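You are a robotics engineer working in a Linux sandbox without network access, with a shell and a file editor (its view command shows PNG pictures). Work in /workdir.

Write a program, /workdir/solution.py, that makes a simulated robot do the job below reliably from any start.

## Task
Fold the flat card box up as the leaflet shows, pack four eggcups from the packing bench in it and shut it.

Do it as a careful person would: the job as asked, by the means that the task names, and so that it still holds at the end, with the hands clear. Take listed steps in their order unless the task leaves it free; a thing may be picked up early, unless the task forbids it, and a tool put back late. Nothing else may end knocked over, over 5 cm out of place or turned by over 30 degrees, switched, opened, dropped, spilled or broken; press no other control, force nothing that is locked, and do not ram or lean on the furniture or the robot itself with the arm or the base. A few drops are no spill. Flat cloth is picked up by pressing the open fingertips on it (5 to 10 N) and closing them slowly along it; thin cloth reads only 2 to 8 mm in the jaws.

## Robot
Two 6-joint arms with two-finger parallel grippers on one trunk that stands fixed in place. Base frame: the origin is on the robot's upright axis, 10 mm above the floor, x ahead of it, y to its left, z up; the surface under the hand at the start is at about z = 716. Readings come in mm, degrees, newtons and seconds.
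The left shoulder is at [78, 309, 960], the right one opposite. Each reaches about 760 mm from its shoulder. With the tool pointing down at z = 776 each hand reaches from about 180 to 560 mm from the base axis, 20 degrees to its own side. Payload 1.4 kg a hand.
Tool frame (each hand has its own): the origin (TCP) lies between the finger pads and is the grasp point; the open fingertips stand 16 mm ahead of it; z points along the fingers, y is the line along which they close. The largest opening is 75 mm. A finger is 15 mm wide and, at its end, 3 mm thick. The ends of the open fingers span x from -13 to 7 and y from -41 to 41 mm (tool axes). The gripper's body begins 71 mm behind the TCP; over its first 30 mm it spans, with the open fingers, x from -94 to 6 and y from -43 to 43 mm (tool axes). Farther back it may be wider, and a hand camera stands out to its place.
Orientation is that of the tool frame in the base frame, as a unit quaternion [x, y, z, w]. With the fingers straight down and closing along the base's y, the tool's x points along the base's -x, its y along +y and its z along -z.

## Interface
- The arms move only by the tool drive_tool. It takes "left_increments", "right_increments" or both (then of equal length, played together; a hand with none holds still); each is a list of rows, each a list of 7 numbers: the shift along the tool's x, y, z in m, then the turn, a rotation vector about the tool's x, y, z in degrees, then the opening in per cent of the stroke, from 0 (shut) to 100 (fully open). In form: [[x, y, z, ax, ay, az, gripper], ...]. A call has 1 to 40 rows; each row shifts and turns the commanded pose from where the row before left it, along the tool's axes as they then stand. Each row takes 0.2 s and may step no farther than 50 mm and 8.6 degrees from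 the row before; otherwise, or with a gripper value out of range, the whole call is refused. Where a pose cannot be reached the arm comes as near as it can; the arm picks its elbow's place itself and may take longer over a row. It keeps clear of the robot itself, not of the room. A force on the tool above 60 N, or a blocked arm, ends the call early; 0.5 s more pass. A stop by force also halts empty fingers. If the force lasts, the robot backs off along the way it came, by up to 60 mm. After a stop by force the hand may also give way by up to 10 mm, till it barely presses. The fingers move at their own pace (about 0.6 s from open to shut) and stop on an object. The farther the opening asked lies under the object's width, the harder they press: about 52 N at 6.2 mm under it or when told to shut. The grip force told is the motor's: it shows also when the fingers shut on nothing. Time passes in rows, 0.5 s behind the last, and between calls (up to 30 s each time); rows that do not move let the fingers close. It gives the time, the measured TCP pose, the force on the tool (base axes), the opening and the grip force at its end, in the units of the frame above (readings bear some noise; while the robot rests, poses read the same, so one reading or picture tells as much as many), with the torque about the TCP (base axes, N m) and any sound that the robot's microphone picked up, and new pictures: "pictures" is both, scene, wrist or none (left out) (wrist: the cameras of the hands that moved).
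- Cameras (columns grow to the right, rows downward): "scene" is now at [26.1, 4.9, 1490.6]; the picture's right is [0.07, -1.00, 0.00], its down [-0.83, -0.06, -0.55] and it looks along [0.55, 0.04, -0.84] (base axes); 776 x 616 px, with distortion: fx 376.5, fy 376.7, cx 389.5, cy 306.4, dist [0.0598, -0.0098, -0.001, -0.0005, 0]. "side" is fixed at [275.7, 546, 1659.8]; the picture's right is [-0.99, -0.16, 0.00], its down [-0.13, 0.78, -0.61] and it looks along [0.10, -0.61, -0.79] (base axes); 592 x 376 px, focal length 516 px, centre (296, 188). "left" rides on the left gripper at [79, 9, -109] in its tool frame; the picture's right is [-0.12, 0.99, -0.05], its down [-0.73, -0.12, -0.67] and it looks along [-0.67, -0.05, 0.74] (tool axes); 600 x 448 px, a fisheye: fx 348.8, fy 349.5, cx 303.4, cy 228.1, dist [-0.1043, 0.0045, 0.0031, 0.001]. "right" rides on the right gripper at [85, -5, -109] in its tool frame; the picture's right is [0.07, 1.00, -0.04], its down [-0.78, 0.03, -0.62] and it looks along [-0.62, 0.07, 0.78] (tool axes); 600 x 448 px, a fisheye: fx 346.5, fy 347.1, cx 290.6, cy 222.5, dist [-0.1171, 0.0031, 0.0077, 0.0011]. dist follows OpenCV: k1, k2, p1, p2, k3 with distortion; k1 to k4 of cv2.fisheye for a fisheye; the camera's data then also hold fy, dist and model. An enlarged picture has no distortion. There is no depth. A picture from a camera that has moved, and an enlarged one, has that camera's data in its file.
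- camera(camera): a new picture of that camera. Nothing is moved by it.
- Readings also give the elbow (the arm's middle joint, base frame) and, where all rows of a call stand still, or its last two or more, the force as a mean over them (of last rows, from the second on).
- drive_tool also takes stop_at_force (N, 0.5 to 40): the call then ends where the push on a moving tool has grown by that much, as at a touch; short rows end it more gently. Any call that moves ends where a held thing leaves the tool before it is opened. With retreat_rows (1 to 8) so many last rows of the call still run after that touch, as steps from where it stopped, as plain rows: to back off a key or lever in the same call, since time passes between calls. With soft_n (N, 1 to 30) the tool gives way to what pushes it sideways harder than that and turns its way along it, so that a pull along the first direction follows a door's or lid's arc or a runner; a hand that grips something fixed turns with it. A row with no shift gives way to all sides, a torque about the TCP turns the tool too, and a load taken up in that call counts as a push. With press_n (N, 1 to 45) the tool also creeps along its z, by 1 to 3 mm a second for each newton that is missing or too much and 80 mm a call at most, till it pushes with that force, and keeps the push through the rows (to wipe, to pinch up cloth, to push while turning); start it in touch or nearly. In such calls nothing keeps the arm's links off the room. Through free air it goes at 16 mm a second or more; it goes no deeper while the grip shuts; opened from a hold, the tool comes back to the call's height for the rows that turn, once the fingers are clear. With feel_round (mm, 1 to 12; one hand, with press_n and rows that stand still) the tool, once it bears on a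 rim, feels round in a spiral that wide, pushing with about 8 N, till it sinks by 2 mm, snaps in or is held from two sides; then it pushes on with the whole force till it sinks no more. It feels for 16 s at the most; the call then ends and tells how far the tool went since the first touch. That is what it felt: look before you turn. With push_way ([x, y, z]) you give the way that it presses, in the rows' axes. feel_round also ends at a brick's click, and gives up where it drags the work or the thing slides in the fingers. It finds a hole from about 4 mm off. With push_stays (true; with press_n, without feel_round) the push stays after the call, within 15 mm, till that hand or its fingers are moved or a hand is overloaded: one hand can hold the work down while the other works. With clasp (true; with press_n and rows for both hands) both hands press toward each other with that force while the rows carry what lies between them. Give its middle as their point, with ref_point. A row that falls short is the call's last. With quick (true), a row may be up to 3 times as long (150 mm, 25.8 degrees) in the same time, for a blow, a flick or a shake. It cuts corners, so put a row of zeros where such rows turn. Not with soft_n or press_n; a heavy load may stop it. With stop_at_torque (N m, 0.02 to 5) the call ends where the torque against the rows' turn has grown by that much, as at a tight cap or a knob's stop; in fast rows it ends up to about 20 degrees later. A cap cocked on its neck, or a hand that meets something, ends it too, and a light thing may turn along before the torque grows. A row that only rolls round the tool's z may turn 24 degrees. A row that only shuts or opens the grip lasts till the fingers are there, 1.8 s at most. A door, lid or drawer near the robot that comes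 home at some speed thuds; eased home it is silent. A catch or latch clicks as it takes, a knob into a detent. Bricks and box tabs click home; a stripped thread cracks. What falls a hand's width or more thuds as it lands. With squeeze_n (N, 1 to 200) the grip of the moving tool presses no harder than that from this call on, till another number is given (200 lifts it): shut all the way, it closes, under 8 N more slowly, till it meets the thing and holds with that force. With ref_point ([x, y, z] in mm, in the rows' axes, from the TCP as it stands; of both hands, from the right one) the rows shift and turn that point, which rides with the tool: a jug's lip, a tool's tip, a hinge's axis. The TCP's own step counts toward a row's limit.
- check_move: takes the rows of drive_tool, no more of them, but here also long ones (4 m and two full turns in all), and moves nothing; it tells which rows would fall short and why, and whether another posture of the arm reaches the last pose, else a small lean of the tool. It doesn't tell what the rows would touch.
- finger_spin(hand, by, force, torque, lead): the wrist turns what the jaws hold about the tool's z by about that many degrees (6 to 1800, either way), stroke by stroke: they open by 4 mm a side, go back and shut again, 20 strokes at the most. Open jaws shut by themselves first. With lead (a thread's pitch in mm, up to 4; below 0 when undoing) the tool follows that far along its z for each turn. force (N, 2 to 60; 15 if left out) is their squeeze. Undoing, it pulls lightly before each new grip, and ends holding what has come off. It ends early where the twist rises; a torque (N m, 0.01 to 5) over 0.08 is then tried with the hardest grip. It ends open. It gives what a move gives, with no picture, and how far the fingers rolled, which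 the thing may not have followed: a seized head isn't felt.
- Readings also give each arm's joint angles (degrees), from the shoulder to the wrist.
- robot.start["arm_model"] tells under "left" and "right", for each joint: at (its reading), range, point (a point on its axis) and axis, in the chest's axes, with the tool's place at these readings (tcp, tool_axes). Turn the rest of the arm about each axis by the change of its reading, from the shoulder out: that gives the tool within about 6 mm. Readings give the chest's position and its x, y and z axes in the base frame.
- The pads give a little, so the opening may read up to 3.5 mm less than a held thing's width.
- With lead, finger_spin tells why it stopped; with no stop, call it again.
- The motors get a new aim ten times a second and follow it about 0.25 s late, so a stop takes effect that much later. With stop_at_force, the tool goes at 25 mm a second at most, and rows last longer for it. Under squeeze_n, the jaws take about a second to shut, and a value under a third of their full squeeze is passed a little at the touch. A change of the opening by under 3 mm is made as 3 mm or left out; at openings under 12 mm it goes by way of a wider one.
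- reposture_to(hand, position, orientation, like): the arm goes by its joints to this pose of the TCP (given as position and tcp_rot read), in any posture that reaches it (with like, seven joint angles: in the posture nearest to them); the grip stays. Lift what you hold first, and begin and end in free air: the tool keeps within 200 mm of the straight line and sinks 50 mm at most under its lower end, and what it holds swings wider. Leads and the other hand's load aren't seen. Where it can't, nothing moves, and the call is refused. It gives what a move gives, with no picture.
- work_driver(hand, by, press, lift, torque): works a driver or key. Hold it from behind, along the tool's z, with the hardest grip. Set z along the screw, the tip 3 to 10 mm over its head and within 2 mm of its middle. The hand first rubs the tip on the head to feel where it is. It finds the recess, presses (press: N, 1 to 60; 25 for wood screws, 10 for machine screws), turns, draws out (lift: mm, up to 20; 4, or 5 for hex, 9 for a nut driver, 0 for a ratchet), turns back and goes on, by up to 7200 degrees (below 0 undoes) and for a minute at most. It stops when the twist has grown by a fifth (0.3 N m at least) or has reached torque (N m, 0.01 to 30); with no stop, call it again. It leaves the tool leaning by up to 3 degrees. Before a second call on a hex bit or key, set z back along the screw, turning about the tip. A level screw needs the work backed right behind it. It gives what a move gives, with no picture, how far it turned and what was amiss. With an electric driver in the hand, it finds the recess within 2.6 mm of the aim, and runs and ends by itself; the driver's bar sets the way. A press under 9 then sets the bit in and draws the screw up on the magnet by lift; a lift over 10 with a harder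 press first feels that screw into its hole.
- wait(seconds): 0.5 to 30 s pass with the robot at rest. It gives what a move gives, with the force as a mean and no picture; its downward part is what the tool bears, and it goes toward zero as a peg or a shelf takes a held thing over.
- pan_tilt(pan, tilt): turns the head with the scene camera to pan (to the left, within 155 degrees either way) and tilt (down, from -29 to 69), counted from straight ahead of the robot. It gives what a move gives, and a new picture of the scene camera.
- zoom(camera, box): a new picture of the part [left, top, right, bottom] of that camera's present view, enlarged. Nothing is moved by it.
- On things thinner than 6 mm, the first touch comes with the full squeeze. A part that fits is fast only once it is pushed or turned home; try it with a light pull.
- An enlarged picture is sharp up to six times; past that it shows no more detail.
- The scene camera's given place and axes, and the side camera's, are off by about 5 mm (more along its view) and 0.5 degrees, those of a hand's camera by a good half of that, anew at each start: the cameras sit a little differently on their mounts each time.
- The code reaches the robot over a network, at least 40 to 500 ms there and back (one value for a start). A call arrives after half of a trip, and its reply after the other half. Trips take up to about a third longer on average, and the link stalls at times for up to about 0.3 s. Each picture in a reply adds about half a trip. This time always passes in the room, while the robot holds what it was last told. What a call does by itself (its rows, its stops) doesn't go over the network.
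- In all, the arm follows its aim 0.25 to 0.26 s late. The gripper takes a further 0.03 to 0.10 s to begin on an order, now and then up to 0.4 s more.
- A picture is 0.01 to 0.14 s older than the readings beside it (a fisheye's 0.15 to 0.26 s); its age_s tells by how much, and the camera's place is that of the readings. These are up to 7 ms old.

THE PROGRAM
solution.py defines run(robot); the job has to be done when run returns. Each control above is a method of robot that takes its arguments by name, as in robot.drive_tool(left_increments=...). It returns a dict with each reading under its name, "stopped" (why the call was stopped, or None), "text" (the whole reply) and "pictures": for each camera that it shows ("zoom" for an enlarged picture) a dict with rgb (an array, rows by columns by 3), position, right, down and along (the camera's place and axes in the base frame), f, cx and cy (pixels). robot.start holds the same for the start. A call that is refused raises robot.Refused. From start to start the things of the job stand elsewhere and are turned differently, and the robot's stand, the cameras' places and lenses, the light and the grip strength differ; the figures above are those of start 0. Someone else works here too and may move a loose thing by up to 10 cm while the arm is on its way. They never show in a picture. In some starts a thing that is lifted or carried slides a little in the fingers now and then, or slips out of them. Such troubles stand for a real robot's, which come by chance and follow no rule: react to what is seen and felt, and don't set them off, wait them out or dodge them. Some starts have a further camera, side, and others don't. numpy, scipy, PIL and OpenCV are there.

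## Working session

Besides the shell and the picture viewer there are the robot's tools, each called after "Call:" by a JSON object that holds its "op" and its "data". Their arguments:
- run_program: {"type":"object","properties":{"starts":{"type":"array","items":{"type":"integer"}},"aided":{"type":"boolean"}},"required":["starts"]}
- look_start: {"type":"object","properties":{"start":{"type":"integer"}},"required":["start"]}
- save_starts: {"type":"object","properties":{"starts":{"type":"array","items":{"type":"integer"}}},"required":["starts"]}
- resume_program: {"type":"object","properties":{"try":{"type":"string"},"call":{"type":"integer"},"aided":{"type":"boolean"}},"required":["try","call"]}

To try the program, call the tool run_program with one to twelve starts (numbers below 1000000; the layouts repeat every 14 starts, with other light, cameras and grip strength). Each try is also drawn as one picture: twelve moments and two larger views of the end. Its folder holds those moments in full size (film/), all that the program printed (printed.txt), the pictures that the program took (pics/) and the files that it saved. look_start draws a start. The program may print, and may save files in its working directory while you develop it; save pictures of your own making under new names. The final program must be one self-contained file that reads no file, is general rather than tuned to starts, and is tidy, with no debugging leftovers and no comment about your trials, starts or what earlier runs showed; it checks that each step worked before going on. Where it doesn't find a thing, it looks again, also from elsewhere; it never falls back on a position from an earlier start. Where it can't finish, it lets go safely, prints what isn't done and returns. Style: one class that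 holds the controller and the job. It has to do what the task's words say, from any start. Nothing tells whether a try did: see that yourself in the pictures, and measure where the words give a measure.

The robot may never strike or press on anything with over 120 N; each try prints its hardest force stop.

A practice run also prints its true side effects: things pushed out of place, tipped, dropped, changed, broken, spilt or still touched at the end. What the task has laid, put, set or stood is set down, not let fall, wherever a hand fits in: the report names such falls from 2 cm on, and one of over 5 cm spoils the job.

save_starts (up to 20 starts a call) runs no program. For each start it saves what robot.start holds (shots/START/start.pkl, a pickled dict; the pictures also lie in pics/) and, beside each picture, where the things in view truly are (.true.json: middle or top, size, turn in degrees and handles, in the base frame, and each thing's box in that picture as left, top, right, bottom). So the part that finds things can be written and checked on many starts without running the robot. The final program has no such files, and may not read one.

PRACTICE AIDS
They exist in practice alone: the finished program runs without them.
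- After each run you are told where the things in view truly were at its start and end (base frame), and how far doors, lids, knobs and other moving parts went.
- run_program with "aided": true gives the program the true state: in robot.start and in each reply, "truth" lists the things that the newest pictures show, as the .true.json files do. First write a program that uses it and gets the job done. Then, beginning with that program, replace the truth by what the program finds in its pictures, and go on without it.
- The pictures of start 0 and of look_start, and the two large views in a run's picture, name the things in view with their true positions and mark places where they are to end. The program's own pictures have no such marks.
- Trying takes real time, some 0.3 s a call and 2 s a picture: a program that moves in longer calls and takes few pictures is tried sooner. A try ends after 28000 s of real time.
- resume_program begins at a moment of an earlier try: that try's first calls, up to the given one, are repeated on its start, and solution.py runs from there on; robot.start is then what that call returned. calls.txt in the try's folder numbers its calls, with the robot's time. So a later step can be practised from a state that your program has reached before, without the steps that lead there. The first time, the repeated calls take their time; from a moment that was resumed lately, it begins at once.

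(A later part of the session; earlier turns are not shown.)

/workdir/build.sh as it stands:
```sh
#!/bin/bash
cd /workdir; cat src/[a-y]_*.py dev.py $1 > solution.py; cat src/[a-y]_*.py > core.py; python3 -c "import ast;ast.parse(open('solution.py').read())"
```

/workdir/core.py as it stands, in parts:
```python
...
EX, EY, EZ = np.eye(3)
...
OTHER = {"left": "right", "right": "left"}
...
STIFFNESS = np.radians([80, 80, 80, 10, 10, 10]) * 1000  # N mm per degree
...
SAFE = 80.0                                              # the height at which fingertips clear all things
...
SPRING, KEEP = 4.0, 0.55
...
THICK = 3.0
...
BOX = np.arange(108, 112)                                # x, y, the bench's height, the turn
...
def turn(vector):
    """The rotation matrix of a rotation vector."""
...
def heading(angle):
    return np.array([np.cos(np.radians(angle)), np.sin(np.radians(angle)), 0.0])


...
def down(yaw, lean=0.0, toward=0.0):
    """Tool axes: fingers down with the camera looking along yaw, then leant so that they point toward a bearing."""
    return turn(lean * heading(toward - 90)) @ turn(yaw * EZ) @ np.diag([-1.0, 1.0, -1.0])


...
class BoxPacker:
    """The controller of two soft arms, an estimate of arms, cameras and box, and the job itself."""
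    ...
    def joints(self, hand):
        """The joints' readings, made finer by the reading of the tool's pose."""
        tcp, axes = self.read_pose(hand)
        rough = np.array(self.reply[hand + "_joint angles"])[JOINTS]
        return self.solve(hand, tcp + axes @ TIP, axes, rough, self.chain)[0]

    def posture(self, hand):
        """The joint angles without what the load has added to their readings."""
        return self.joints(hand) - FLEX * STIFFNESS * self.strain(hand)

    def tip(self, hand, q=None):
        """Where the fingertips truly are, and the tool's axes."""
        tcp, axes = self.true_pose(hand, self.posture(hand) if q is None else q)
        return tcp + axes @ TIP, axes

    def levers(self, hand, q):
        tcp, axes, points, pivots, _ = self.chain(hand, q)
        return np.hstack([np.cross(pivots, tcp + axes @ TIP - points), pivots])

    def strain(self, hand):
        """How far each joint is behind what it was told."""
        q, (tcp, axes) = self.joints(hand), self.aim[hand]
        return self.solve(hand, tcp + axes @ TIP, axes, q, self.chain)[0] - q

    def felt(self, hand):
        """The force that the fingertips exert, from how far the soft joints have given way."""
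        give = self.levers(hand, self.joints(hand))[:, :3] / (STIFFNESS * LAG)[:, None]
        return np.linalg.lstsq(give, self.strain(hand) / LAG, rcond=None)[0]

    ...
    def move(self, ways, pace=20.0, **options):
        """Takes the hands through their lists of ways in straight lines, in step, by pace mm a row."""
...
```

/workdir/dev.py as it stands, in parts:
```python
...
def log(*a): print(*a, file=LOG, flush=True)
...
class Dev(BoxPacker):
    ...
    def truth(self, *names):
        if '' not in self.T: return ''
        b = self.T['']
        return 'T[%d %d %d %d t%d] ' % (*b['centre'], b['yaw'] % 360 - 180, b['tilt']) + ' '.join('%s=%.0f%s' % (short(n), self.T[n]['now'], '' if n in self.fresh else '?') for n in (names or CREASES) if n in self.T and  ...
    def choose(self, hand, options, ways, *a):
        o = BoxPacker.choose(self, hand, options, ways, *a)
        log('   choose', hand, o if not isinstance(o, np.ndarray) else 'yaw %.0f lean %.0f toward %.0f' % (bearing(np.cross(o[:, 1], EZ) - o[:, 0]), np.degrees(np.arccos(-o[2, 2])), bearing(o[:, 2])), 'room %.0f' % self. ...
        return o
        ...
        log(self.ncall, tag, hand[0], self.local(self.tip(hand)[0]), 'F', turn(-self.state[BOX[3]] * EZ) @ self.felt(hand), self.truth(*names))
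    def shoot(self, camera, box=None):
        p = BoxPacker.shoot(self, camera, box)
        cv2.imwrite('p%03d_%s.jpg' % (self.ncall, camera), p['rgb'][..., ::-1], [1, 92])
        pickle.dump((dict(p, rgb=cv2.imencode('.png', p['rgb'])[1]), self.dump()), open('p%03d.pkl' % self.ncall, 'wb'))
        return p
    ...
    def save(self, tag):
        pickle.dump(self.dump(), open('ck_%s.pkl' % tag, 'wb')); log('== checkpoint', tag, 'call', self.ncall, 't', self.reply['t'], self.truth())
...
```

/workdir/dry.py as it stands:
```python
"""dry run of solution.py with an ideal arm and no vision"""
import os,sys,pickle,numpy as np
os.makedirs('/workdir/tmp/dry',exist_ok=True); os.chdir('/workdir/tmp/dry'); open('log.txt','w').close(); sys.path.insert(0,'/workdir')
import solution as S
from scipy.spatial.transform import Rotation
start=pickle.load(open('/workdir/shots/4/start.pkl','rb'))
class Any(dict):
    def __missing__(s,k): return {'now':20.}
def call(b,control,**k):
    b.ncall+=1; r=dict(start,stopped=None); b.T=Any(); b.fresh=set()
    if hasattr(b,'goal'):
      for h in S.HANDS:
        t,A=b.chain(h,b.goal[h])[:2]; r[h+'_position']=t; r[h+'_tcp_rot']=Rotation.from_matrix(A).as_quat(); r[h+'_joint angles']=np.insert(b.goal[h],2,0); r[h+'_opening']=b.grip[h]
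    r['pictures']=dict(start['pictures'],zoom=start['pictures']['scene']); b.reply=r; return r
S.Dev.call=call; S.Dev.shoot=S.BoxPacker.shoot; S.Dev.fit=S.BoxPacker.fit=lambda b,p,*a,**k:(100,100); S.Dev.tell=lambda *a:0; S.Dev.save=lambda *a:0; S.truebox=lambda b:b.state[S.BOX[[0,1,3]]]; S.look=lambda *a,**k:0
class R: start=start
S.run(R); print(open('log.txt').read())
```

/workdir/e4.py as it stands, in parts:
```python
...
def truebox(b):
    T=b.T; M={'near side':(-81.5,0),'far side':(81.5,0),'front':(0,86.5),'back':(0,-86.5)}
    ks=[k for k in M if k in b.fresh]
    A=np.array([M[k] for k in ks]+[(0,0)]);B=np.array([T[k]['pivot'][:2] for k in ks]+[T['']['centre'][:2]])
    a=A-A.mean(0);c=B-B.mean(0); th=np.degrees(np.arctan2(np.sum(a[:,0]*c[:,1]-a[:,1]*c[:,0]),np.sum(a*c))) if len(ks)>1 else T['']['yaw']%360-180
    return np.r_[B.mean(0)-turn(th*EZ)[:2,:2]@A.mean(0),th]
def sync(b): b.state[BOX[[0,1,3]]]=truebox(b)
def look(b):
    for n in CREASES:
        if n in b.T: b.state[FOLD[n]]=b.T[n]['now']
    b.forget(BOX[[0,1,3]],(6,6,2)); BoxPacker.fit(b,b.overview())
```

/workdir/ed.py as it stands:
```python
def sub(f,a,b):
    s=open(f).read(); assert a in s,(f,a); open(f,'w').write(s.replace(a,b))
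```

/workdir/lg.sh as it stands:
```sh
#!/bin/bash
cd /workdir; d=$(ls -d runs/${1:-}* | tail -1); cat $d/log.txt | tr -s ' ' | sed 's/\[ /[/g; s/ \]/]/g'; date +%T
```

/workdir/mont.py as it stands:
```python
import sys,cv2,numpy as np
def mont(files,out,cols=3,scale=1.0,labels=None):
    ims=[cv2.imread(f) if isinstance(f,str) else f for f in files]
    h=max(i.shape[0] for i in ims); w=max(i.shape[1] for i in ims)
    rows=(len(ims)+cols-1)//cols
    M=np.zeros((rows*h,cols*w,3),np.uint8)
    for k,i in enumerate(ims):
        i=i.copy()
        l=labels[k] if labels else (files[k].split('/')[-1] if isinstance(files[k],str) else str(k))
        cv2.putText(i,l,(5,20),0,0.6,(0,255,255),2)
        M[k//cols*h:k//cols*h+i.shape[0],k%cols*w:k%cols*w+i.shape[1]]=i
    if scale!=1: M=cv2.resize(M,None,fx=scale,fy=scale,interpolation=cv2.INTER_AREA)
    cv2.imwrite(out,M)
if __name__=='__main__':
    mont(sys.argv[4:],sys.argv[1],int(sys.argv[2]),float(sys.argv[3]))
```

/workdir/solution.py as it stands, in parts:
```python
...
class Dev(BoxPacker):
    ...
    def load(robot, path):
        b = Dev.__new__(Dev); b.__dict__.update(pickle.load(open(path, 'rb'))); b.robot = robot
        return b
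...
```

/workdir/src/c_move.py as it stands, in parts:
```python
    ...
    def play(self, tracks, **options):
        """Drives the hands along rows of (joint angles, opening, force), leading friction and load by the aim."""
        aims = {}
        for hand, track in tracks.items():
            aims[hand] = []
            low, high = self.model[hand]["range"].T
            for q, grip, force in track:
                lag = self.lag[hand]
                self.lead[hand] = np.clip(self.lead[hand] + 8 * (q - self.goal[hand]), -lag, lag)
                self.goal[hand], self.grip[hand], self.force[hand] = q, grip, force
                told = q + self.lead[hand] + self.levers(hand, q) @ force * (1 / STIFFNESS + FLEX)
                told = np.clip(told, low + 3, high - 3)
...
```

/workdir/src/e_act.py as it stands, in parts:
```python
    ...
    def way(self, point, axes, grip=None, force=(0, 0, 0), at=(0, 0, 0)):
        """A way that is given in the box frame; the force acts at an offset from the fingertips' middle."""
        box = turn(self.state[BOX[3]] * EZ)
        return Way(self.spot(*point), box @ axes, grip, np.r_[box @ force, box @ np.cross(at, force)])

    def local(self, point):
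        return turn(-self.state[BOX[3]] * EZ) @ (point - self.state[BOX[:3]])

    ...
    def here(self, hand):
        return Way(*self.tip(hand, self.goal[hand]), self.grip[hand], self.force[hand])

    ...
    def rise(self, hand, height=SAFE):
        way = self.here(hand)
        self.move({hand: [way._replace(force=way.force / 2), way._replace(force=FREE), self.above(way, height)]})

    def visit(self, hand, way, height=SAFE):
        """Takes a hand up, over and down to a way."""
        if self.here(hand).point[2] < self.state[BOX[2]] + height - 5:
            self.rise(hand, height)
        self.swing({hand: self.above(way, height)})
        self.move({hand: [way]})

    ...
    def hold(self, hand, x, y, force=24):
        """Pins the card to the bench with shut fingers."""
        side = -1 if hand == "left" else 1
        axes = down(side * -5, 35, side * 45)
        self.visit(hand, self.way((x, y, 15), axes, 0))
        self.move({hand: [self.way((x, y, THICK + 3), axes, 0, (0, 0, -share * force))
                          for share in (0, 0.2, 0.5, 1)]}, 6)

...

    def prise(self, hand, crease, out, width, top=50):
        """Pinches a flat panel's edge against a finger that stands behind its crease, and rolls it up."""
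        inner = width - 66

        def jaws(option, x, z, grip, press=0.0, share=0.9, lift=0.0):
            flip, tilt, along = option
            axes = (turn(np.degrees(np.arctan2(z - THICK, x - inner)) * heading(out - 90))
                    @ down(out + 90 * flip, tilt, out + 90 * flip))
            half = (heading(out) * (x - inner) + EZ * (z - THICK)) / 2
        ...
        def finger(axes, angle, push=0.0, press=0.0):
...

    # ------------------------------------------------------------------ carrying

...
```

View /workdir/tmp/a.png

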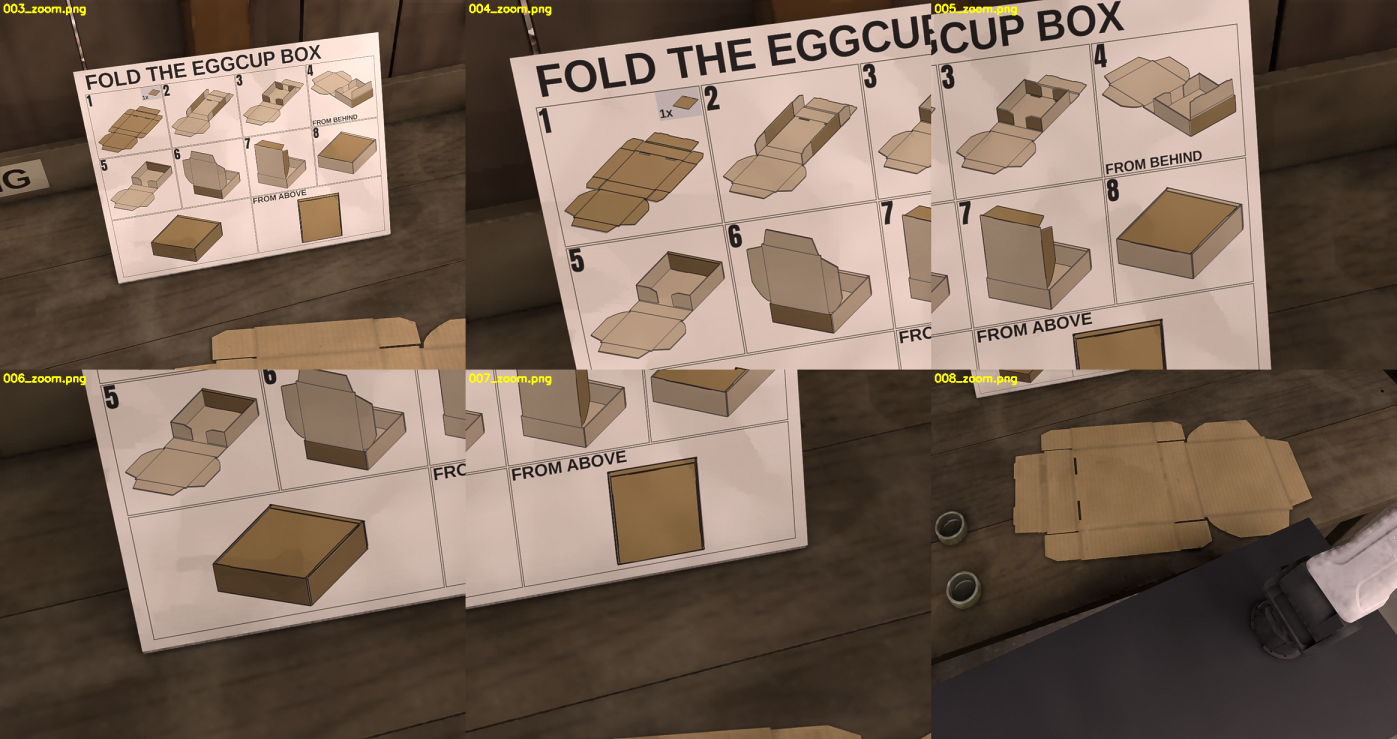

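```bash
cd /workdir && sed -n '/^def main/,$p' runs/017_start4/solution.py | head -50; cat runs/017_start4/log.txt | tr -s ' ' | cut -c1-150 | head -50; python3 -c "
import pickle
d=pickle.load(open('shots/4/start.pkl','rb')); m=d['arm_model']['right']; print(m['range'],m['point'],m['at'])"
```

```text
def main(robot):
    b=Dev.load(robot,'/workdir/runs/013_start4/ck_a.pkl'); b.shoot('right'); sync(b)
    A=lambda: b.T['far side']['now']
    L=lambda z,**k: W(b,-50,30,z,-70,35,-60,0,**k)
    R=lambda x,z,lean=0,F=(0,0,0): W(b,x,-10,z,-90,lean,180,0,F)
    b.move({'right':[R(140,60)]})
    b.move({'left':[L(60),L(20),L(3),L(3,F=(0,0,-8)),L(3,F=(0,0,-30))]},8); sync(b)
    b.move({'right':[R(140,8),R(130,8,10)]},8)
    def P(a,f,r=38,off=5):
        c,s=np.cos(np.radians(a)),np.sin(np.radians(a)); return R(81.5+r*c+off*s,r*s-off*c,10,(-f*s,0,f*c))
    def servo(a,f):
        for i in range(3):
            b.move({'right':[P(a,f)]},4); t=turn(b.state[BOX[3]]*EZ)@[-np.sin(np.radians(a)),0,np.cos(np.radians(a))]
            e=(P(a,f).point-b.tip('right')[0])@t
            if abs(e)<2: break
            f=np.clip(f+.15*e,0,15)
        b.tell('a %d f %.1f'%(a,f),'right','far side'); sync(b); return f
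    f=1
    for a in (30,45,60,75): f=servo(a,f)
    for a in (90,105,120,135,150,165,180,190):
        b.move({'right':[P(t,f*(t-a+60)/60) for t in range(a-60,a+1,10)]},4); f=servo(a,f)
        b.move({'right':[P(t,f*max(0,t-a+60)/60) for t in range(a-10,max(20,a//2-15),-10)]},4); b.tell('   back','right','far side'); sync(b)
        b.move({'right':[P(t,0) for t in range(max(20,a//2-15),a-59,10)]},4)
    side(b,[150,80,420,260])
54 a 30 f 2.5 r [124. -7.3 15.6] F [-2.1 -0.1 1.1] T[343 -181 718 -10 t0] FS=34
56 a 45 f 3.0 r [115.9 -7.5 24.9] F [-3. 0. 0.5] T[343 -181 718 -10 t0] FS=48
59 a 60 f 4.0 r [105.8 -7. 32. ] F [-3.8 -0.2 1.3] T[343 -182 718 -10 t0] FS=61
60 a 75 f 4.0 r [94.9 -7.2 36.3] F [-3.9 -0.1 -0. ] T[343 -182 718 -10 t0] FS=74
64 a 90 f 2.1 r [82.3 -8.2 38.6] F [-2.3 0.1 -0.9] T[343 -182 718 -10 t0] FS=89
65 back r [116.7 -9.3 24.4] F [-0.1 -0.1 -0. ] T[343 -182 718 -10 t0] FS=49
70 a 105 f 3.3 r [ 80.2 -10. 34.2] F [-3.7 -0.1 0.3] T[343 -182 718 -10 t0] FS=92
71 back r [114. -10.4 25.2] F [-0. -0.3 1.7] T[343 -182 718 -10 t0] FS=53
76 a 120 f 5.4 r [ 68.1 -10.2 33.1] F [-5.1 -0. -1.1] T[342 -182 718 -10 t0] FS=112
77 back r [109.5 -10.1 27.9] F [ 0.4 -0.4 2. ] T[342 -182 718 -10 t0] FS=60
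80 a 135 f 5.4 r [ 58.4 -10.3 27.8] F [-4.2 0.3 -4.2] T[342 -182 718 -10 t0] FS=132
81 back r [108.2 -10.3 30.6] F [ 0.1 -0.1 -0.3] T[342 -182 718 -10 t0] FS=71
86 a 150 f 7.0 r [ 55.3 -10.9 24.9] F [-4. 1.1 -8. ] T[342 -182 718 -10 t0] FS=138
87 back r [98.8 -9.6 35.7] F [ 0.2 -0.6 2. ] T[342 -182 718 -10 t0] FS=79
92 a 165 f 10.8 r [ 52.5 -11.1 20.8] F [ -3.3 2. -14.3] T[342 -182 718 -10 t0] FS=145
93 back r [96.5 -9.7 36.8] F [ 0.3 -0.3 0.8] T[342 -183 718 -10 t0] FS=85
98 a 180 f 15.0 r [ 49.9 -10.7 12.6] F [ -0.7 2.2 -19.6] T[342 -183 718 -10 t0] FS=160
99 back r [94.3 -9.4 39.8] F [ 0.3 -0.2 0.3] T[342 -183 718 -10 t0] FS=92
104 a 190 f 15.0 r [ 50.4 -10.6 11.9] F [ 2.3 2.8 -21.8] T[342 -183 718 -10 t0] FS=161
105 back r [ 85.9 -10.4 40.2] F [ 0.1 -0.5 1. ] T[342 -183 718 -10 t0] FS=95
[[-148.0, 173.0], [-88.0, 118.0], [0.0, 0.0], [2.0, 175.0], [-88.0, 88.0], [2.0, 178.0], [-118.0, 118.0]] [[60.0, -300.0, -40.9], [77.8, -290.9, 0.0], [77.8, -290.9, 0.0], [112.8, -273.0, 261.1], [337.1, -158.1, 271.3], [372.4, -140.0, 197.4], [337.2, -157.7, 162.0]] [27.12, 8.56, 0.0, 92.87, 78.44, 89.55, 26.89]
```

```bash
cd /workdir && cp src/e_act.py tmp/e_act_old.py && python3 - <<'E'
s=open('src/e_act.py').read()
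i=s.index('    def prise('); j=s.index('    # ------------------------------------------------------------------ carrying')
new='''    def finger(self, point, axes, grip, side, force=(0, 0, 0)):
        """The way that puts the lowest corner of the pad on a side at a point of the box frame."""
        at = axes[:, 1] * np.sign(axes[:, 1] @ side) * grip / 2 - axes[:, 0] * np.clip(60 * axes[2, 0], -7, 6)
        return self.way(point - at, axes, grip, force, at)

    def stance(self, hand, crease, out, width, roll):
        """Tool axes with the pads along a crease that lies on the bench, and the place on it to work at."""
        def placed(option):
            flip, tilt, along = option
            axes = turn(roll * heading(out + 90)) @ down(out + 90 * flip, tilt, out + 90 * flip)
            return axes, np.r_[crease, 0] + along * heading(out + 90 * flip)

        def ways(option):
            axes, foot = placed(option)
            return [self.finger(foot + u * heading(out) + z * EZ, axes, 60, heading(out))
                    for u, z in ((width + 8, 0), (width + 8, SAFE), (-0.7 * width, 15))]

        return placed(self.choose(hand, [(f, t, a) for a in (0, -20, -40, 20) for f in (1, -1)
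                                         for t in (20, 30, 10, 40)], ways, 8))

    def prise(self, hand, crease, out, width, top=55, push=5.0):
        """Presses a pad against the edge of a panel that lies flat and lifts the edge by friction."""
        axes, foot = self.stance(hand, crease, out, width, 5)

        def pad(angle, off=0.0, lift=0.0, push=0.0, press=0.0):
            u, z = width * heading(angle)[:2] + (off, lift)
            return self.finger(foot + u * heading(out) + z * EZ, axes, 70, heading(out),
                               -push * heading(out) - press * EZ)

        self.visit(hand, pad(0, 6, 10))
        self.move({hand: [pad(0, 6), pad(0, 6, press=5), pad(0, 6, press=5)]}, 4)
        self.pad("land", hand, crease, out)
        self.move({hand: [pad(0, 0, 0, push * k, 5) for k in (0.3, 0.6, 1)]
                   + [pad(0, 0, 0, push, press) for press in (4, 3, 2)]}, 8)
        self.pad("push", hand, crease, out)
        self.move({hand: [pad(0, 0, 0, push, 1)] + [pad(a, push=push) for a in (0, 2, 4, 7, 10, 15)]}, 8)
        self.pad("a15", hand, crease, out)
        self.move({hand: [pad(a, push=push) for a in np.arange(20, top + 1, 5)]}, 8)
        self.pad("top", hand, crease, out)
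        self.move({hand: [pad(top * (0.55 + 0.45 * k), push=push * k) for k in np.linspace(1, 0, 6)]
                   + [pad(0.55 * top, 20)]}, 8)
        self.pad("off", hand, crease, out)

    def bend(self, hand, crease, out, width, start, top, press=0.0):
        """Pushes a panel that stands at start over to top and lets it come back slowly."""
        axes, foot = self.stance(hand, crease, out, width, 0)
        reach = width - 12

        def pad(angle, torque=0.0, off=0.0, press=0.0):
            c, s = heading(angle)[:2]
            if angle <= 90:
                u, z, force = width * c + THICK / 2, max(4, width * s - 12), np.array([-1, 0]) / (width * max(s, 0.6))
            else:
                u, z, force = reach * c + THICK / 2 * s, reach * s + THICK / 2 * (1 - c), np.array([-s, c]) / reach
            return self.finger(foot + (u + off) * heading(out) + z * EZ, axes, 50, heading(out),
                               torque * force[0] * heading(out) + (torque * force[1] - press) * EZ)

        first = pad(min(start, 18), off=8)
        self.move({hand: [first._replace(point=np.r_[first.point[:2], self.here(hand).point[2]]), first]}, 8)
        rate = 1.8
        self.move({hand: [pad(a, rate * a) for a in np.arange(20, 106, 7)]}, 8)
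        for _ in range(3):
            self.move({hand: [pad(105, rate * 105)]}, 8)
            self.pad("rate %.1f" % rate, hand, crease, out)
            behind = (self.local(self.tip(hand)[0]) - self.local(pad(105).point)) @ heading(out)
            if behind < 4:
                break
            rate += 0.15 * behind * reach / 105
        self.move({hand: [pad(a, rate * a) for a in np.arange(110, top, 6)]
                   + [pad(top, rate * top, press=k * press) for k in (0, 0.5, 1)]}, 8)
        self.pad("bent", hand, crease, out)
        self.move({hand: [pad(a, rate * max(0, a - KEEP * top) / (1 - KEEP)) for a in np.arange(top, KEEP * top - 10, -6)]
                   + [pad(KEEP * top - 10, off=10)]}, 8)
        self.pad("off", hand, crease, out)
        self.rise(hand)

'''
open('src/e_act.py','w').write(s[:i]+new+s[j:])
from ed import sub
sub('dev.py','    def shoot(','''    watch = ()
    def pad(self, tag, hand, crease, out, side=1):
        if self.watch: self.shoot(hand)
        p, A = self.tip(hand); o = heading(out + self.state[BOX[3]])
        p = self.local(p + A[:, 1] * np.sign(A[:, 1] @ o) * side * self.reply[hand + '_opening'] / 2 - A[:, 0] * np.clip(60 * A[2, 0], -7, 6)) - np.r_[crease, 0]; F = self.felt(hand)
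        log(self.ncall, tag, 'u %.1f v %.0f z %.1f Fu %.1f Fv %.1f Fz %.1f' % (p @ heading(out), p @ heading(out + 90), p[2], F @ o, F @ np.cross(EZ, o), F[2]), self.truth(*self.watch) if self.watch else '')
    def shoot(''')
E
cat > e5.py <<'E'
def main(robot):
    b=Dev.load(robot,'/workdir/runs/021_start4/ck_a.pkl')
    b.hold('left',0,40)
    for name,c,out in (('far side',(81.5,0),0),('near side',(-81.5,0),180)):
        b.watch=(name,name[:-4]+'front ear')
        b.prise('right',c,out,50.2)
        b.bend('right',c,out,50.2,25,140,6)
        look(b)
    b.save('b')
E
./build.sh "e4.py e5.py" && python3 dry.py | cut -c1-100 | grep -v " u "
```

```text
   choose right (1, 40, -20) room 15
   choose right (1, 40, -20) room 13
   choose right (-1, 40, -20) room 15
   choose right (-1, 40, -20) room 14
```

Call:
{"op": "resume_program", "data": {"try": "021_start4", "call": 128, "aided": true}}

```text
start 4: the program ran to its end; ended at 326 s after 47 calls; force stops 0; side effects: cup box is still touched; picture: runs/025_start4/film.png
truly, at the start (base frame, mm): flat card box middle [351.0, -161.0, 718.0], turned 171.0 degrees; eggcup middle [532.0, 34.0, 735.0], turned -174.0 degrees; flat card box inside top [351.0, -163.0, 720.0], turned 171.0 degrees; eggcup middle [316.0, 134.0, 735.0], turned 69.0 degrees; eggcup middle [448.0, 103.0, 735.0], turned 138.0 degrees; eggcup middle [262.0, 31.0, 735.0], turned -32.0 degrees; flat card box right side middle [245.0, -144.0, 718.0], turned to -0.0 degrees (shut 90.0, open 0.0); flat card box inner wall middle [377.0, 7.0, 718.0], turned to -0.0 degrees (shut 90.0, open 0.0); flat card box wall top middle [373.0, -22.0, 718.0], turned to -0.0 degrees (shut 90.0, open 0.0); flat card box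 right back ear middle [228.0, -255.0, 718.0], turned to 0.0 degrees (shut 90.0, open 0.0); flat card box back wall middle [334.0, -272.0, 718.0], turned to -0.0 degrees (shut 90.0, open 0.0); flat card box right front ear middle [263.0, -33.0, 718.0], turned to -0.0 degrees (shut 90.0, open 0.0); flat card box front wall middle [369.0, -50.0, 718.0], turned to -0.0 degrees (shut 90.0, open 0.0); flat card box left side middle [457.0, -178.0, 718.0], turned to -0.0 degrees (shut 90.0, open 0.0); flat card box left back ear middle [440.0, -288.0, 718.0], turned to 0.0 degrees (shut 90.0, open 0.0); flat card box left front ear middle [474.0, -66.0, 718.0], turned to -0.0 degrees (shut 90.0, open 0.0)
truly, at the end (base frame, mm): flat card box middle [394.0, -17.0, 718.0], turned 176.0 degrees; eggcup middle [474.0, 300.0, 735.0], turned 165.0 degrees; flat card box inside top [394.0, -19.0, 720.0], turned 176.0 degrees; eggcup middle [393.0, 322.0, 735.0], turned 106.0 degrees; eggcup middle [553.0, 268.0, 735.0], turned -147.0 degrees; eggcup middle [305.0, 321.0, 735.0], turned 25.0 degrees; flat card box front wall middle [402.0, 95.0, 718.0], turned to 0.1 degrees (shut 90.0, open 0.0); flat card box wall top middle [405.0, 123.0, 718.0], turned to -0.0 degrees (shut 90.0, open 0.0); flat card box right side middle [287.0, -9.0, 718.0], turned to 0.5 degrees (shut 90.0, open 0.0); flat card box right front ear middle [296.0, 103.0, 718.0], turned to 0.0 degrees (shut 90.0, open 0.0); flat card box inner wall middle [407.0, 152.0, 718.0], turned to -0.0 degrees (shut 90.0, open 0.0); flat card box left side middle [501.0, -26.0, 718.0], turned to 0.0 degrees (shut 90.0, open 0.0); flat card box right back ear middle [278.0, -120.0, 718.0], turned to 0.0 degrees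 (shut 90.0, open 0.0); flat card box left front ear middle [509.0, 87.0, 718.0], turned to 0.0 degrees (shut 90.0, open 0.0); flat card box back wall middle [385.0, -129.0, 718.0], turned to 0.0 degrees (shut 90.0, open 0.0); flat card box left back ear middle [492.0, -137.0, 718.0], turned to 0.0 degrees (shut 90.0, open 0.0)
truly, parts that move: flat card box right side turns from 90 (shut) to 0 (open) degrees: -0 at the start, -0 to 0.5 on the way, 0.5 at the end; flat card box inner wall turns from 90 (shut) to 0 (open) degrees: -0 at the start, -0 to -0 on the way, -0 at the end; flat card box wall top turns from 90 (shut) to 0 (open) degrees: -0 at the start, -0 to -0 on the way, -0 at the end; flat card box right back ear turns from 90 (shut) to 0 (open) degrees: 0 at the start, 0 to 0 on the way, 0 at the end; flat card box back wall turns from 90 (shut) to 0 (open) degrees: -0 at the start, -0 to -0 on the way, 0 at the end; flat card box right front ear turns from 90 (shut) to 0 (open) degrees: -0 at the start, -0 to -0 on the way, 0 at the end; flat card box front wall turns from 90 (shut) to 0 (open) degrees: -0 at the start, -0 to 0.1 on the way, 0.1 at the end; flat card box left side turns from 90 (shut) to 0 (open) degrees: -0 at the start, -0 to 4.6 on the way, 0 at the end
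```

```bash
cd /workdir && ./lg.sh
```

```text
 choose right (1, 40, -20) room 15
135 land u 52.8 v -18 z 1.3 Fu -0.7 Fv -0.3 Fz -3.6 T[397 -16 718 -3 t0] FS=-0 FFE=0
137 push u 50.8 v -16 z 1.4 Fu -6.2 Fv -1.6 Fz -0.8 T[397 -16 718 -3 t0] FS=-0 FFE=0
139 a15 u 46.7 v -21 z 6.7 Fu -5.8 Fv -0.9 Fz 0.7 T[394 -17 718 -4 t0] FS=5 FFE=0
141 top u -19.6 v -26 z 21.3 Fu -0.0 Fv -0.2 Fz 2.0 T[393 -17 718 -5 t0] FS=-0 FFE=0
143 off u 63.5 v -14 z 32.4 Fu 0.2 Fv -1.1 Fz 1.6 T[393 -17 718 -5 t0] FS=-0 FFE=0
 choose right (1, 40, -20) room 13
147 rate 1.8 u -58.0 v -31 z 16.2 Fu -0.5 Fv -0.1 Fz 0.1 T[393 -17 718 -5 t0] FS=-0 FFE=0
149 bent u -81.2 v -36 z 4.1 Fu -1.8 Fv -0.6 Fz -7.5 T[393 -17 718 -5 t0] FS=0 FFE=0
151 off u 31.0 v -15 z 41.3 Fu -0.5 Fv -1.4 Fz 1.9 T[393 -17 718 -5 t0] FS=0 FFE=0
 choose right (-1, 40, -20) room 15
157 land u 57.8 v 23 z 0.9 Fu -1.7 Fv -3.6 Fz -11.0 T[393 -17 718 -5 t0] NS=0 NFE=0
159 push u 49.7 v 26 z 0.1 Fu -5.9 Fv -3.7 Fz -6.5 T[393 -17 718 -5 t0] NS=0 NFE=0
161 a15 u 18.5 v 11 z 21.9 Fu -1.4 Fv 0.1 Fz 0.5 T[394 -17 718 -4 t0] NS=0 NFE=0
163 top u -14.0 v 9 z 55.0 Fu 1.2 Fv 1.7 Fz 3.3 T[394 -17 718 -4 t0] NS=0 NFE=0
165 off u 63.9 v 21 z 24.5 Fu -0.2 Fv -0.0 Fz 0.4 T[394 -17 718 -4 t0] NS=0 NFE=0
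 choose right (-1, 40, -20) room 15
169 rate 1.8 u -48.2 v 13 z 50.9 Fu -0.2 Fv 0.0 Fz -0.5 T[394 -17 718 -4 t0] NS=0 NFE=0
171 bent u -51.4 v 41 z 8.2 Fu -0.5 Fv -0.2 Fz -1.4 T[394 -17 718 -4 t0] NS=0 NFE=0
173 off u 32.5 v 22 z 33.9 Fu -0.4 Fv -1.2 Fz -2.1 T[394 -17 718 -4 t0] NS=0 NFE=0
== checkpoint b call 175 t 325.5 T[394 -17 718 -4 t0] 
17:31:05
```

```bash
cd /workdir && python3 - <<'E'
from ed import sub
sub('dev.py',"'%s=%.0f%s'","'%s=%.1f%s'")
sub('src/c_move.py','''        aims = {}
''','''        for hand, other in OTHER.items():
            if other not in tracks and self.force[other][2] < -10:      # a hand that holds braces against the other
                tracks = {**tracks, other: [(self.goal[other], self.grip[other],
                                             np.r_[-0.6 * force[:2], self.force[other][2:]])
                                            for _, _, force in tracks[hand]]}
        aims = {}
''')
sub('src/e_act.py','axes = down(side * -5, 35, side * 45)','axes = down(side * -5, 35, side * 70)')
E
cat > e5.py <<'E'
def main(robot):
    b=Dev.load(robot,'/workdir/runs/021_start4/ck_a.pkl'); hand='right'
    b.hold('left',0,40)
    def trial(name,crease,out,width,flip,tilt,roll,push,top=12):
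        b.watch=(name,)
        axes = turn(roll * heading(out + 90)) @ down(out + 90 * flip, tilt, out + 90 * flip); foot=np.r_[crease,0]
        def pad(angle, off=0.0, lift=0.0, push=0.0, press=0.0):
            u, z = width * heading(angle)[:2] + (off, lift)
            return b.finger(foot + u * heading(out) + z * EZ, axes, 70, heading(out), -push * heading(out) - press * EZ)
        log('--',name,tilt,roll,push)
        b.visit(hand, pad(0, 8, 10),25)
        b.move({hand: [pad(0, 8), pad(0, 8, press=4), pad(0, 8, press=4)]+[pad(0, 0, 0, push * k, 4) for k in (0.5, 1,1,1)]}, 5)
        b.pad('push',hand,crease,out)
        b.move({hand: [pad(0, 0, 0, push, 1)] + [pad(a, push=push) for a in (3, 7, top)]}, 8)
        for i in range(3):
            b.pad('t %.1f'%b.reply['t'],hand,crease,out)
            if b.T[name]['now']<1: break
            b.call('wait',seconds=1)
        b.move({hand:[pad(0,push=push),pad(0,push=push/2),pad(0,10,10)]},9); sync(b)
    for o in ((0,5,6),(20,5,6),(30,5,6),(20,20,6),(20,35,6),(20,5,10)):
        trial('near side',(-81.5,-50),180,50.2,-1,*o)
E
./build.sh "e4.py e5.py" && python3 dry.py | cut -c1-100 | grep -v " u "
```

```text
-- near side 0 5 6
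-- near side 20 5 6
-- near side 30 5 6
-- near side 20 20 6
-- near side 20 35 6
   !! gap 60 trunk 6
   !! gap 62 trunk 10
-- near side 20 5 10
```

```bash
cd /workdir && python3 - <<'E'
from ed import sub
sub('e4.py','def sync(b): b.state[BOX[[0,1,3]]]=truebox(b)','def sync(b): b.state[BOX[[0,1,3]]]=truebox(b)+(3,2,0)')
E
grep -n "397" runs/021_start4/log.txt | head -3; grep fit runs/021_start4/log.txt | tail -1; ./build.sh "e4.py e5.py"
```

```text
39:[397. -16.  -3.]
40:== checkpoint a call 128 t 250.8 T[397 -16 718 -3 t0] 
   fit 126 left (266, 268) [399.9 -14.2 720.8  -3. ] jit [-0.4  0.5  0.2 -1.1 -1.3  0.4]
```

Call:
{"op": "resume_program", "data": {"try": "021_start4", "call": 128, "aided": true}}

```text
start 4: the program ran to its end; ended at 326 s after 52 calls; force stops 0; side effects: cup box is still touched; picture: runs/026_start4/film.png
truly, at the start (base frame, mm): flat card box middle [351.0, -161.0, 718.0], turned 171.0 degrees; eggcup middle [532.0, 34.0, 735.0], turned -174.0 degrees; flat card box inside top [351.0, -163.0, 720.0], turned 171.0 degrees; eggcup middle [316.0, 134.0, 735.0], turned 69.0 degrees; eggcup middle [448.0, 103.0, 735.0], turned 138.0 degrees; eggcup middle [262.0, 31.0, 735.0], turned -32.0 degrees; flat card box right side middle [245.0, -144.0, 718.0], turned to -0.0 degrees (shut 90.0, open 0.0); flat card box inner wall middle [377.0, 7.0, 718.0], turned to -0.0 degrees (shut 90.0, open 0.0); flat card box wall top middle [373.0, -22.0, 718.0], turned to -0.0 degrees (shut 90.0, open 0.0); flat card box right back ear middle [228.0, -255.0, 718.0], turned to 0.0 degrees (shut 90.0, open 0.0); flat card box back wall middle [334.0, -272.0, 718.0], turned to -0.0 degrees (shut 90.0, open 0.0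); flat card box right front ear middle [263.0, -33.0, 718.0], turned to -0.0 degrees (shut 90.0, open 0.0); flat card box front wall middle [369.0, -50.0, 718.0], turned to -0.0 degrees (shut 90.0, open 0.0); flat card box left side middle [457.0, -178.0, 718.0], turned to -0.0 degrees (shut 90.0, open 0.0); flat card box left back ear middle [440.0, -288.0, 718.0], turned to 0.0 degrees (shut 90.0, open 0.0); flat card box left front ear middle [474.0, -66.0, 718.0], turned to -0.0 degrees (shut 90.0, open 0.0)
truly, at the end (base frame, mm): flat card box middle [401.0, -16.0, 718.0], turned 180.0 degrees; eggcup middle [474.0, 300.0, 735.0], turned 165.0 degrees; flat card box inside top [401.0, -18.0, 720.0], turned 180.0 degrees; eggcup middle [393.0, 322.0, 735.0], turned 106.0 degrees; eggcup middle [553.0, 268.0, 735.0], turned -147.0 degrees; eggcup middle [305.0, 321.0, 735.0], turned 25.0 degrees; flat card box right side middle [294.0, -15.0, 718.0], turned to 0.0 degrees (shut 90.0, open 0.0); flat card box front wall middle [402.0, 96.0, 718.0], turned to 0.0 degrees (shut 90.0, open 0.0); flat card box right back ear middle [294.0, -127.0, 719.0], turned to 1.1 degrees (shut 90.0, open 0.0); flat card box wall top middle [402.0, 125.0, 718.0], turned to -0.0 degrees (shut 90.0, open 0.0); flat card box right front ear middle [295.0, 97.0, 718.0], turned to 0.1 degrees (shut 90.0, open 0.0); flat card box inner wall middle [402.0, 154.0, 718.0], turned to -0.0 degrees (shut 90.0, open 0.0); flat card box left side middle [508.0, -16.0, 718.0], turned to 0.0 degrees (shut 90.0, open 0.0); flat card box left front ear middle [509.0, 96.0, 718.0], turned to 0.0 degrees (shut 90.0, open 0.0); flat card box back wall middle [401.0, -128.0, 718.0], turned to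 0.0 degrees (shut 90.0, open 0.0); flat card box right lid wing middle [303.0, -238.0, 718.0], turned to 0.0 degrees (shut 90.0, open 0.0)
truly, parts that move: flat card box right side turns from 90 (shut) to 0 (open) degrees: -0 at the start, -0 to 6.7 on the way, 0 at the end; flat card box inner wall turns from 90 (shut) to 0 (open) degrees: -0 at the start, -0 to -0 on the way, -0 at the end; flat card box wall top turns from 90 (shut) to 0 (open) degrees: -0 at the start, -0 to -0 on the way, -0 at the end; flat card box right back ear turns from 90 (shut) to 0 (open) degrees: 0 at the start, 0 to 1.1 on the way, 1.1 at the end; flat card box back wall turns from 90 (shut) to 0 (open) degrees: -0 at the start, -0 to -0 on the way, 0 at the end; flat card box right front ear turns from 90 (shut) to 0 (open) degrees: -0 at the start, -0 to 0.1 on the way, 0.1 at the end; flat card box front wall turns from 90 (shut) to 0 (open) degrees: -0 at the start, -0 to -0 on the way, 0 at the end; flat card box left side turns from 90 (shut) to 0 (open) degrees: -0 at the start, -0 to -0 on the way, 0 at the end
```

```bash
cd /workdir && ./lg.sh
```

```text
-- near side 0 5 6
135 push u 48.6 v 1 z 1.1 Fu -6.7 Fv 0.1 Fz -5.6 T[397 -16 718 -3 t0] NS=0.0
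137 t 271.6 u 46.8 v 1 z 6.1 Fu -5.3 Fv -0.2 Fz 0.4 T[398 -16 718 -2 t0] NS=4.9
139 t 273.6 u 46.9 v 1 z 6.0 Fu -5.4 Fv -0.2 Fz 0.3 T[398 -16 718 -2 t0] NS=4.9
141 t 275.6 u 46.9 v 1 z 6.0 Fu -5.4 Fv -0.2 Fz 0.3 T[398 -16 718 -2 t0] NS=4.9
-- near side 20 5 6
148 push u 49.2 v 3 z 0.4 Fu -6.3 Fv -0.6 Fz -5.0 T[399 -16 718 -2 t0] NS=1.2
150 t 287.8 u 48.7 v 3 z 5.5 Fu -4.3 Fv 0.7 Fz 6.6 T[399 -16 718 -2 t0] NS=6.7
152 t 289.8 u 48.7 v 3 z 5.6 Fu -4.3 Fv 0.7 Fz 6.5 T[399 -16 718 -2 t0] NS=6.7
154 t 291.7 u 48.7 v 4 z 5.5 Fu -4.2 Fv 0.9 Fz 6.9 T[399 -16 718 -2 t0] NS=6.7
-- near side 30 5 6
161 push u 48.0 v 4 z 0.2 Fu -5.6 Fv -0.8 Fz -2.2 T[400 -16 718 -1 t0] NS=0.5
163 t 303.6 u 47.6 v 4 z 5.0 Fu -3.3 Fv 2.7 Fz 10.1 T[400 -16 718 -1 t0] NS=5.8
165 t 305.6 u 47.6 v 4 z 4.9 Fu -3.3 Fv 2.8 Fz 10.2 T[400 -16 718 -1 t0] NS=5.8
167 t 307.6 u 47.5 v 4 z 4.9 Fu -3.2 Fv 2.8 Fz 10.9 T[400 -16 718 -1 t0] NS=5.8
-- near side 20 20 6
174 push u 24.9 v -2 z 8.4 Fu -4.5 Fv -1.4 Fz -7.7 T[401 -16 718 0 t0] NS=-0.0
176 t 319.7 u 8.4 v -17 z 28.2 Fu -2.5 Fv -0.8 Fz -5.1 T[401 -16 718 0 t0] NS=-0.0
-- near side 20 35 6
 !! gap 65 trunk 12
 >> 180 right hand out of reach, approached as far as the arm can: row 4 (row 4: the arm would meet the robot's body; short by 13.0 mm and 3.0 degrees)
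Traceback (most recent call last):
 File "solution.py", line 966, in trial
 b.move({hand: [pad(0, 8), pad(0, 8, press=4), pad(0, 8, press=4)]+[pad(0, 0, 0, push * k, 4) for k in (0.5, 1,1,1)]}, 5)
 ~~~~~~^^^^^^^^^^^^^^^^^^^^^^^^^^^^^^^^^^^^^^^^^^^^^^^^^^^^^^^^^^^^^^^^^^^^^^^^^^^^^^^^^^^^^^^^^^^^^^^^^^^^^^^^^^^^^^^^^^
 File "solution.py", line 395, in move
 self.play(tracks, **options)
 ~~~~~~~~~^^^^^^^^^^^^^^^^^^^
 File "solution.py", line 930, in play
 BoxPacker.play(self, tracks, **o)
 ~~~~~~~~~~~~~~^^^^^^^^^^^^^^^^^^^
 File "solution.py", line 368, in play
 raise RuntimeError(f"a move was cut short: {trouble}")
RuntimeError: a move was cut short: right hand out of reach, approached as far as the arm can

17:38:01
```

```bash
cd /workdir && cat > a9.py <<'E'
import sys,pickle,numpy as np
from core import *
np.set_printoptions(precision=2, suppress=True, linewidth=200)
for n in sys.argv[2:]:
    p,d=pickle.load(open('runs/%s/p%s.pkl'%(sys.argv[1],n),'rb')); b=BoxPacker.__new__(BoxPacker); b.__dict__.update(d); h=p['camera']
    print(n,'q',b.joints(h),'strain',b.strain(h),'lead',b.lead[h],'\n   goal-post',b.goal[h]-b.posture(h),'ff',b.levers(h,b.goal[h])@b.force[h]/STIFFNESS,'F',b.reply[h+'_contact_force'],b.local(b.tip(h)[0]),b.local(b.here(h).point))
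E
python3 a9.py 026_start4 135 137 150 163 176; python3 mont.py tmp/a.png 4 0.55 runs/026_start4/p1{37,50,63,76}_right.jpg
```

```text
135 q [ 51.85  40.03 111.46  25.24  93.72 -38.83] strain [-1.39  0.79 -1.23 -6.06  4.34 -1.75] lead [-0.19  0.39 -0.52  0.16  0.15 -0.37] 
   goal-post [-0.12  0.18 -0.01 -0.1  -0.85  0.05] ff [-1.09  0.24 -0.75 -6.12  4.98 -1.46] F [-5.6, -2.4, 4.7] [-95.02 -50.9    4.62] [-96.83 -50.     3.05]
137 q [ 51.65  39.4  110.85  26.72  93.91 -39.03] strain [-1.35 -1.81 -1.39 -4.55  4.26 -1.76] lead [-0.19 -0.39 -0.52  0.16  0.1  -0.37] 
   goal-post [-0.07 -0.89  0.19  0.5  -1.05  0.09] ff [-1.09 -0.58 -1.1  -5.16  5.12 -1.51] F [-5.0, 1.6, -4.4] [-93.18 -51.53   9.68] [-95.74 -50.    13.49]
150 q [ 44.94  29.46 129.06   3.05  79.65 -45.69] strain [-1.22 -1.86 -2.04 -5.35  3.65 -1.92] lead [-0.19 -0.39 -0.52  0.16 -0.49 -0.37] 
   goal-post [ 0.04 -0.83 -0.23  0.66 -0.71  0.21] ff [-1.08 -0.68 -1.36 -6.11  4.75 -1.78] F [-6.5, -0.3, -6.5] [-95.3  -46.71  11.06] [-95.95 -43.42  15.87]
163 q [ 40.34  27.19 136.94  -9.05  71.48 -48.81] strain [-1.26 -1.94 -2.23 -5.5   3.02 -1.73] lead [-0.19 -0.39 -0.52  0.16 -0.49 -0.37] 
   goal-post [-0.01 -0.86 -0.28  0.84 -1.23  0.44] ff [-1.07 -0.74 -1.5  -6.43  4.59 -1.8 ] F [-4.5, -0.5, -4.1] [-94.33 -47.94  11.93] [-96.05 -43.94  16.97]
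176 q [ 50.88  23.81 138.75 -18.88  96.36 -46.6 ] strain [-0.57 -0.68 -0.53  1.06 -0.24 -0.39] lead [-0.19 -0.39 -0.52  0.16 -0.49 -0.37] 
   goal-post [ 0.69  0.31  1.28  6.7  -5.09  1.91] ff [-1.06 -0.61 -1.24 -5.31  4.85 -1.79] F [-0.5, -0.3, -1.7] [-60.4  -28.2   47.57] [-98.54 -43.42  24.65]
```

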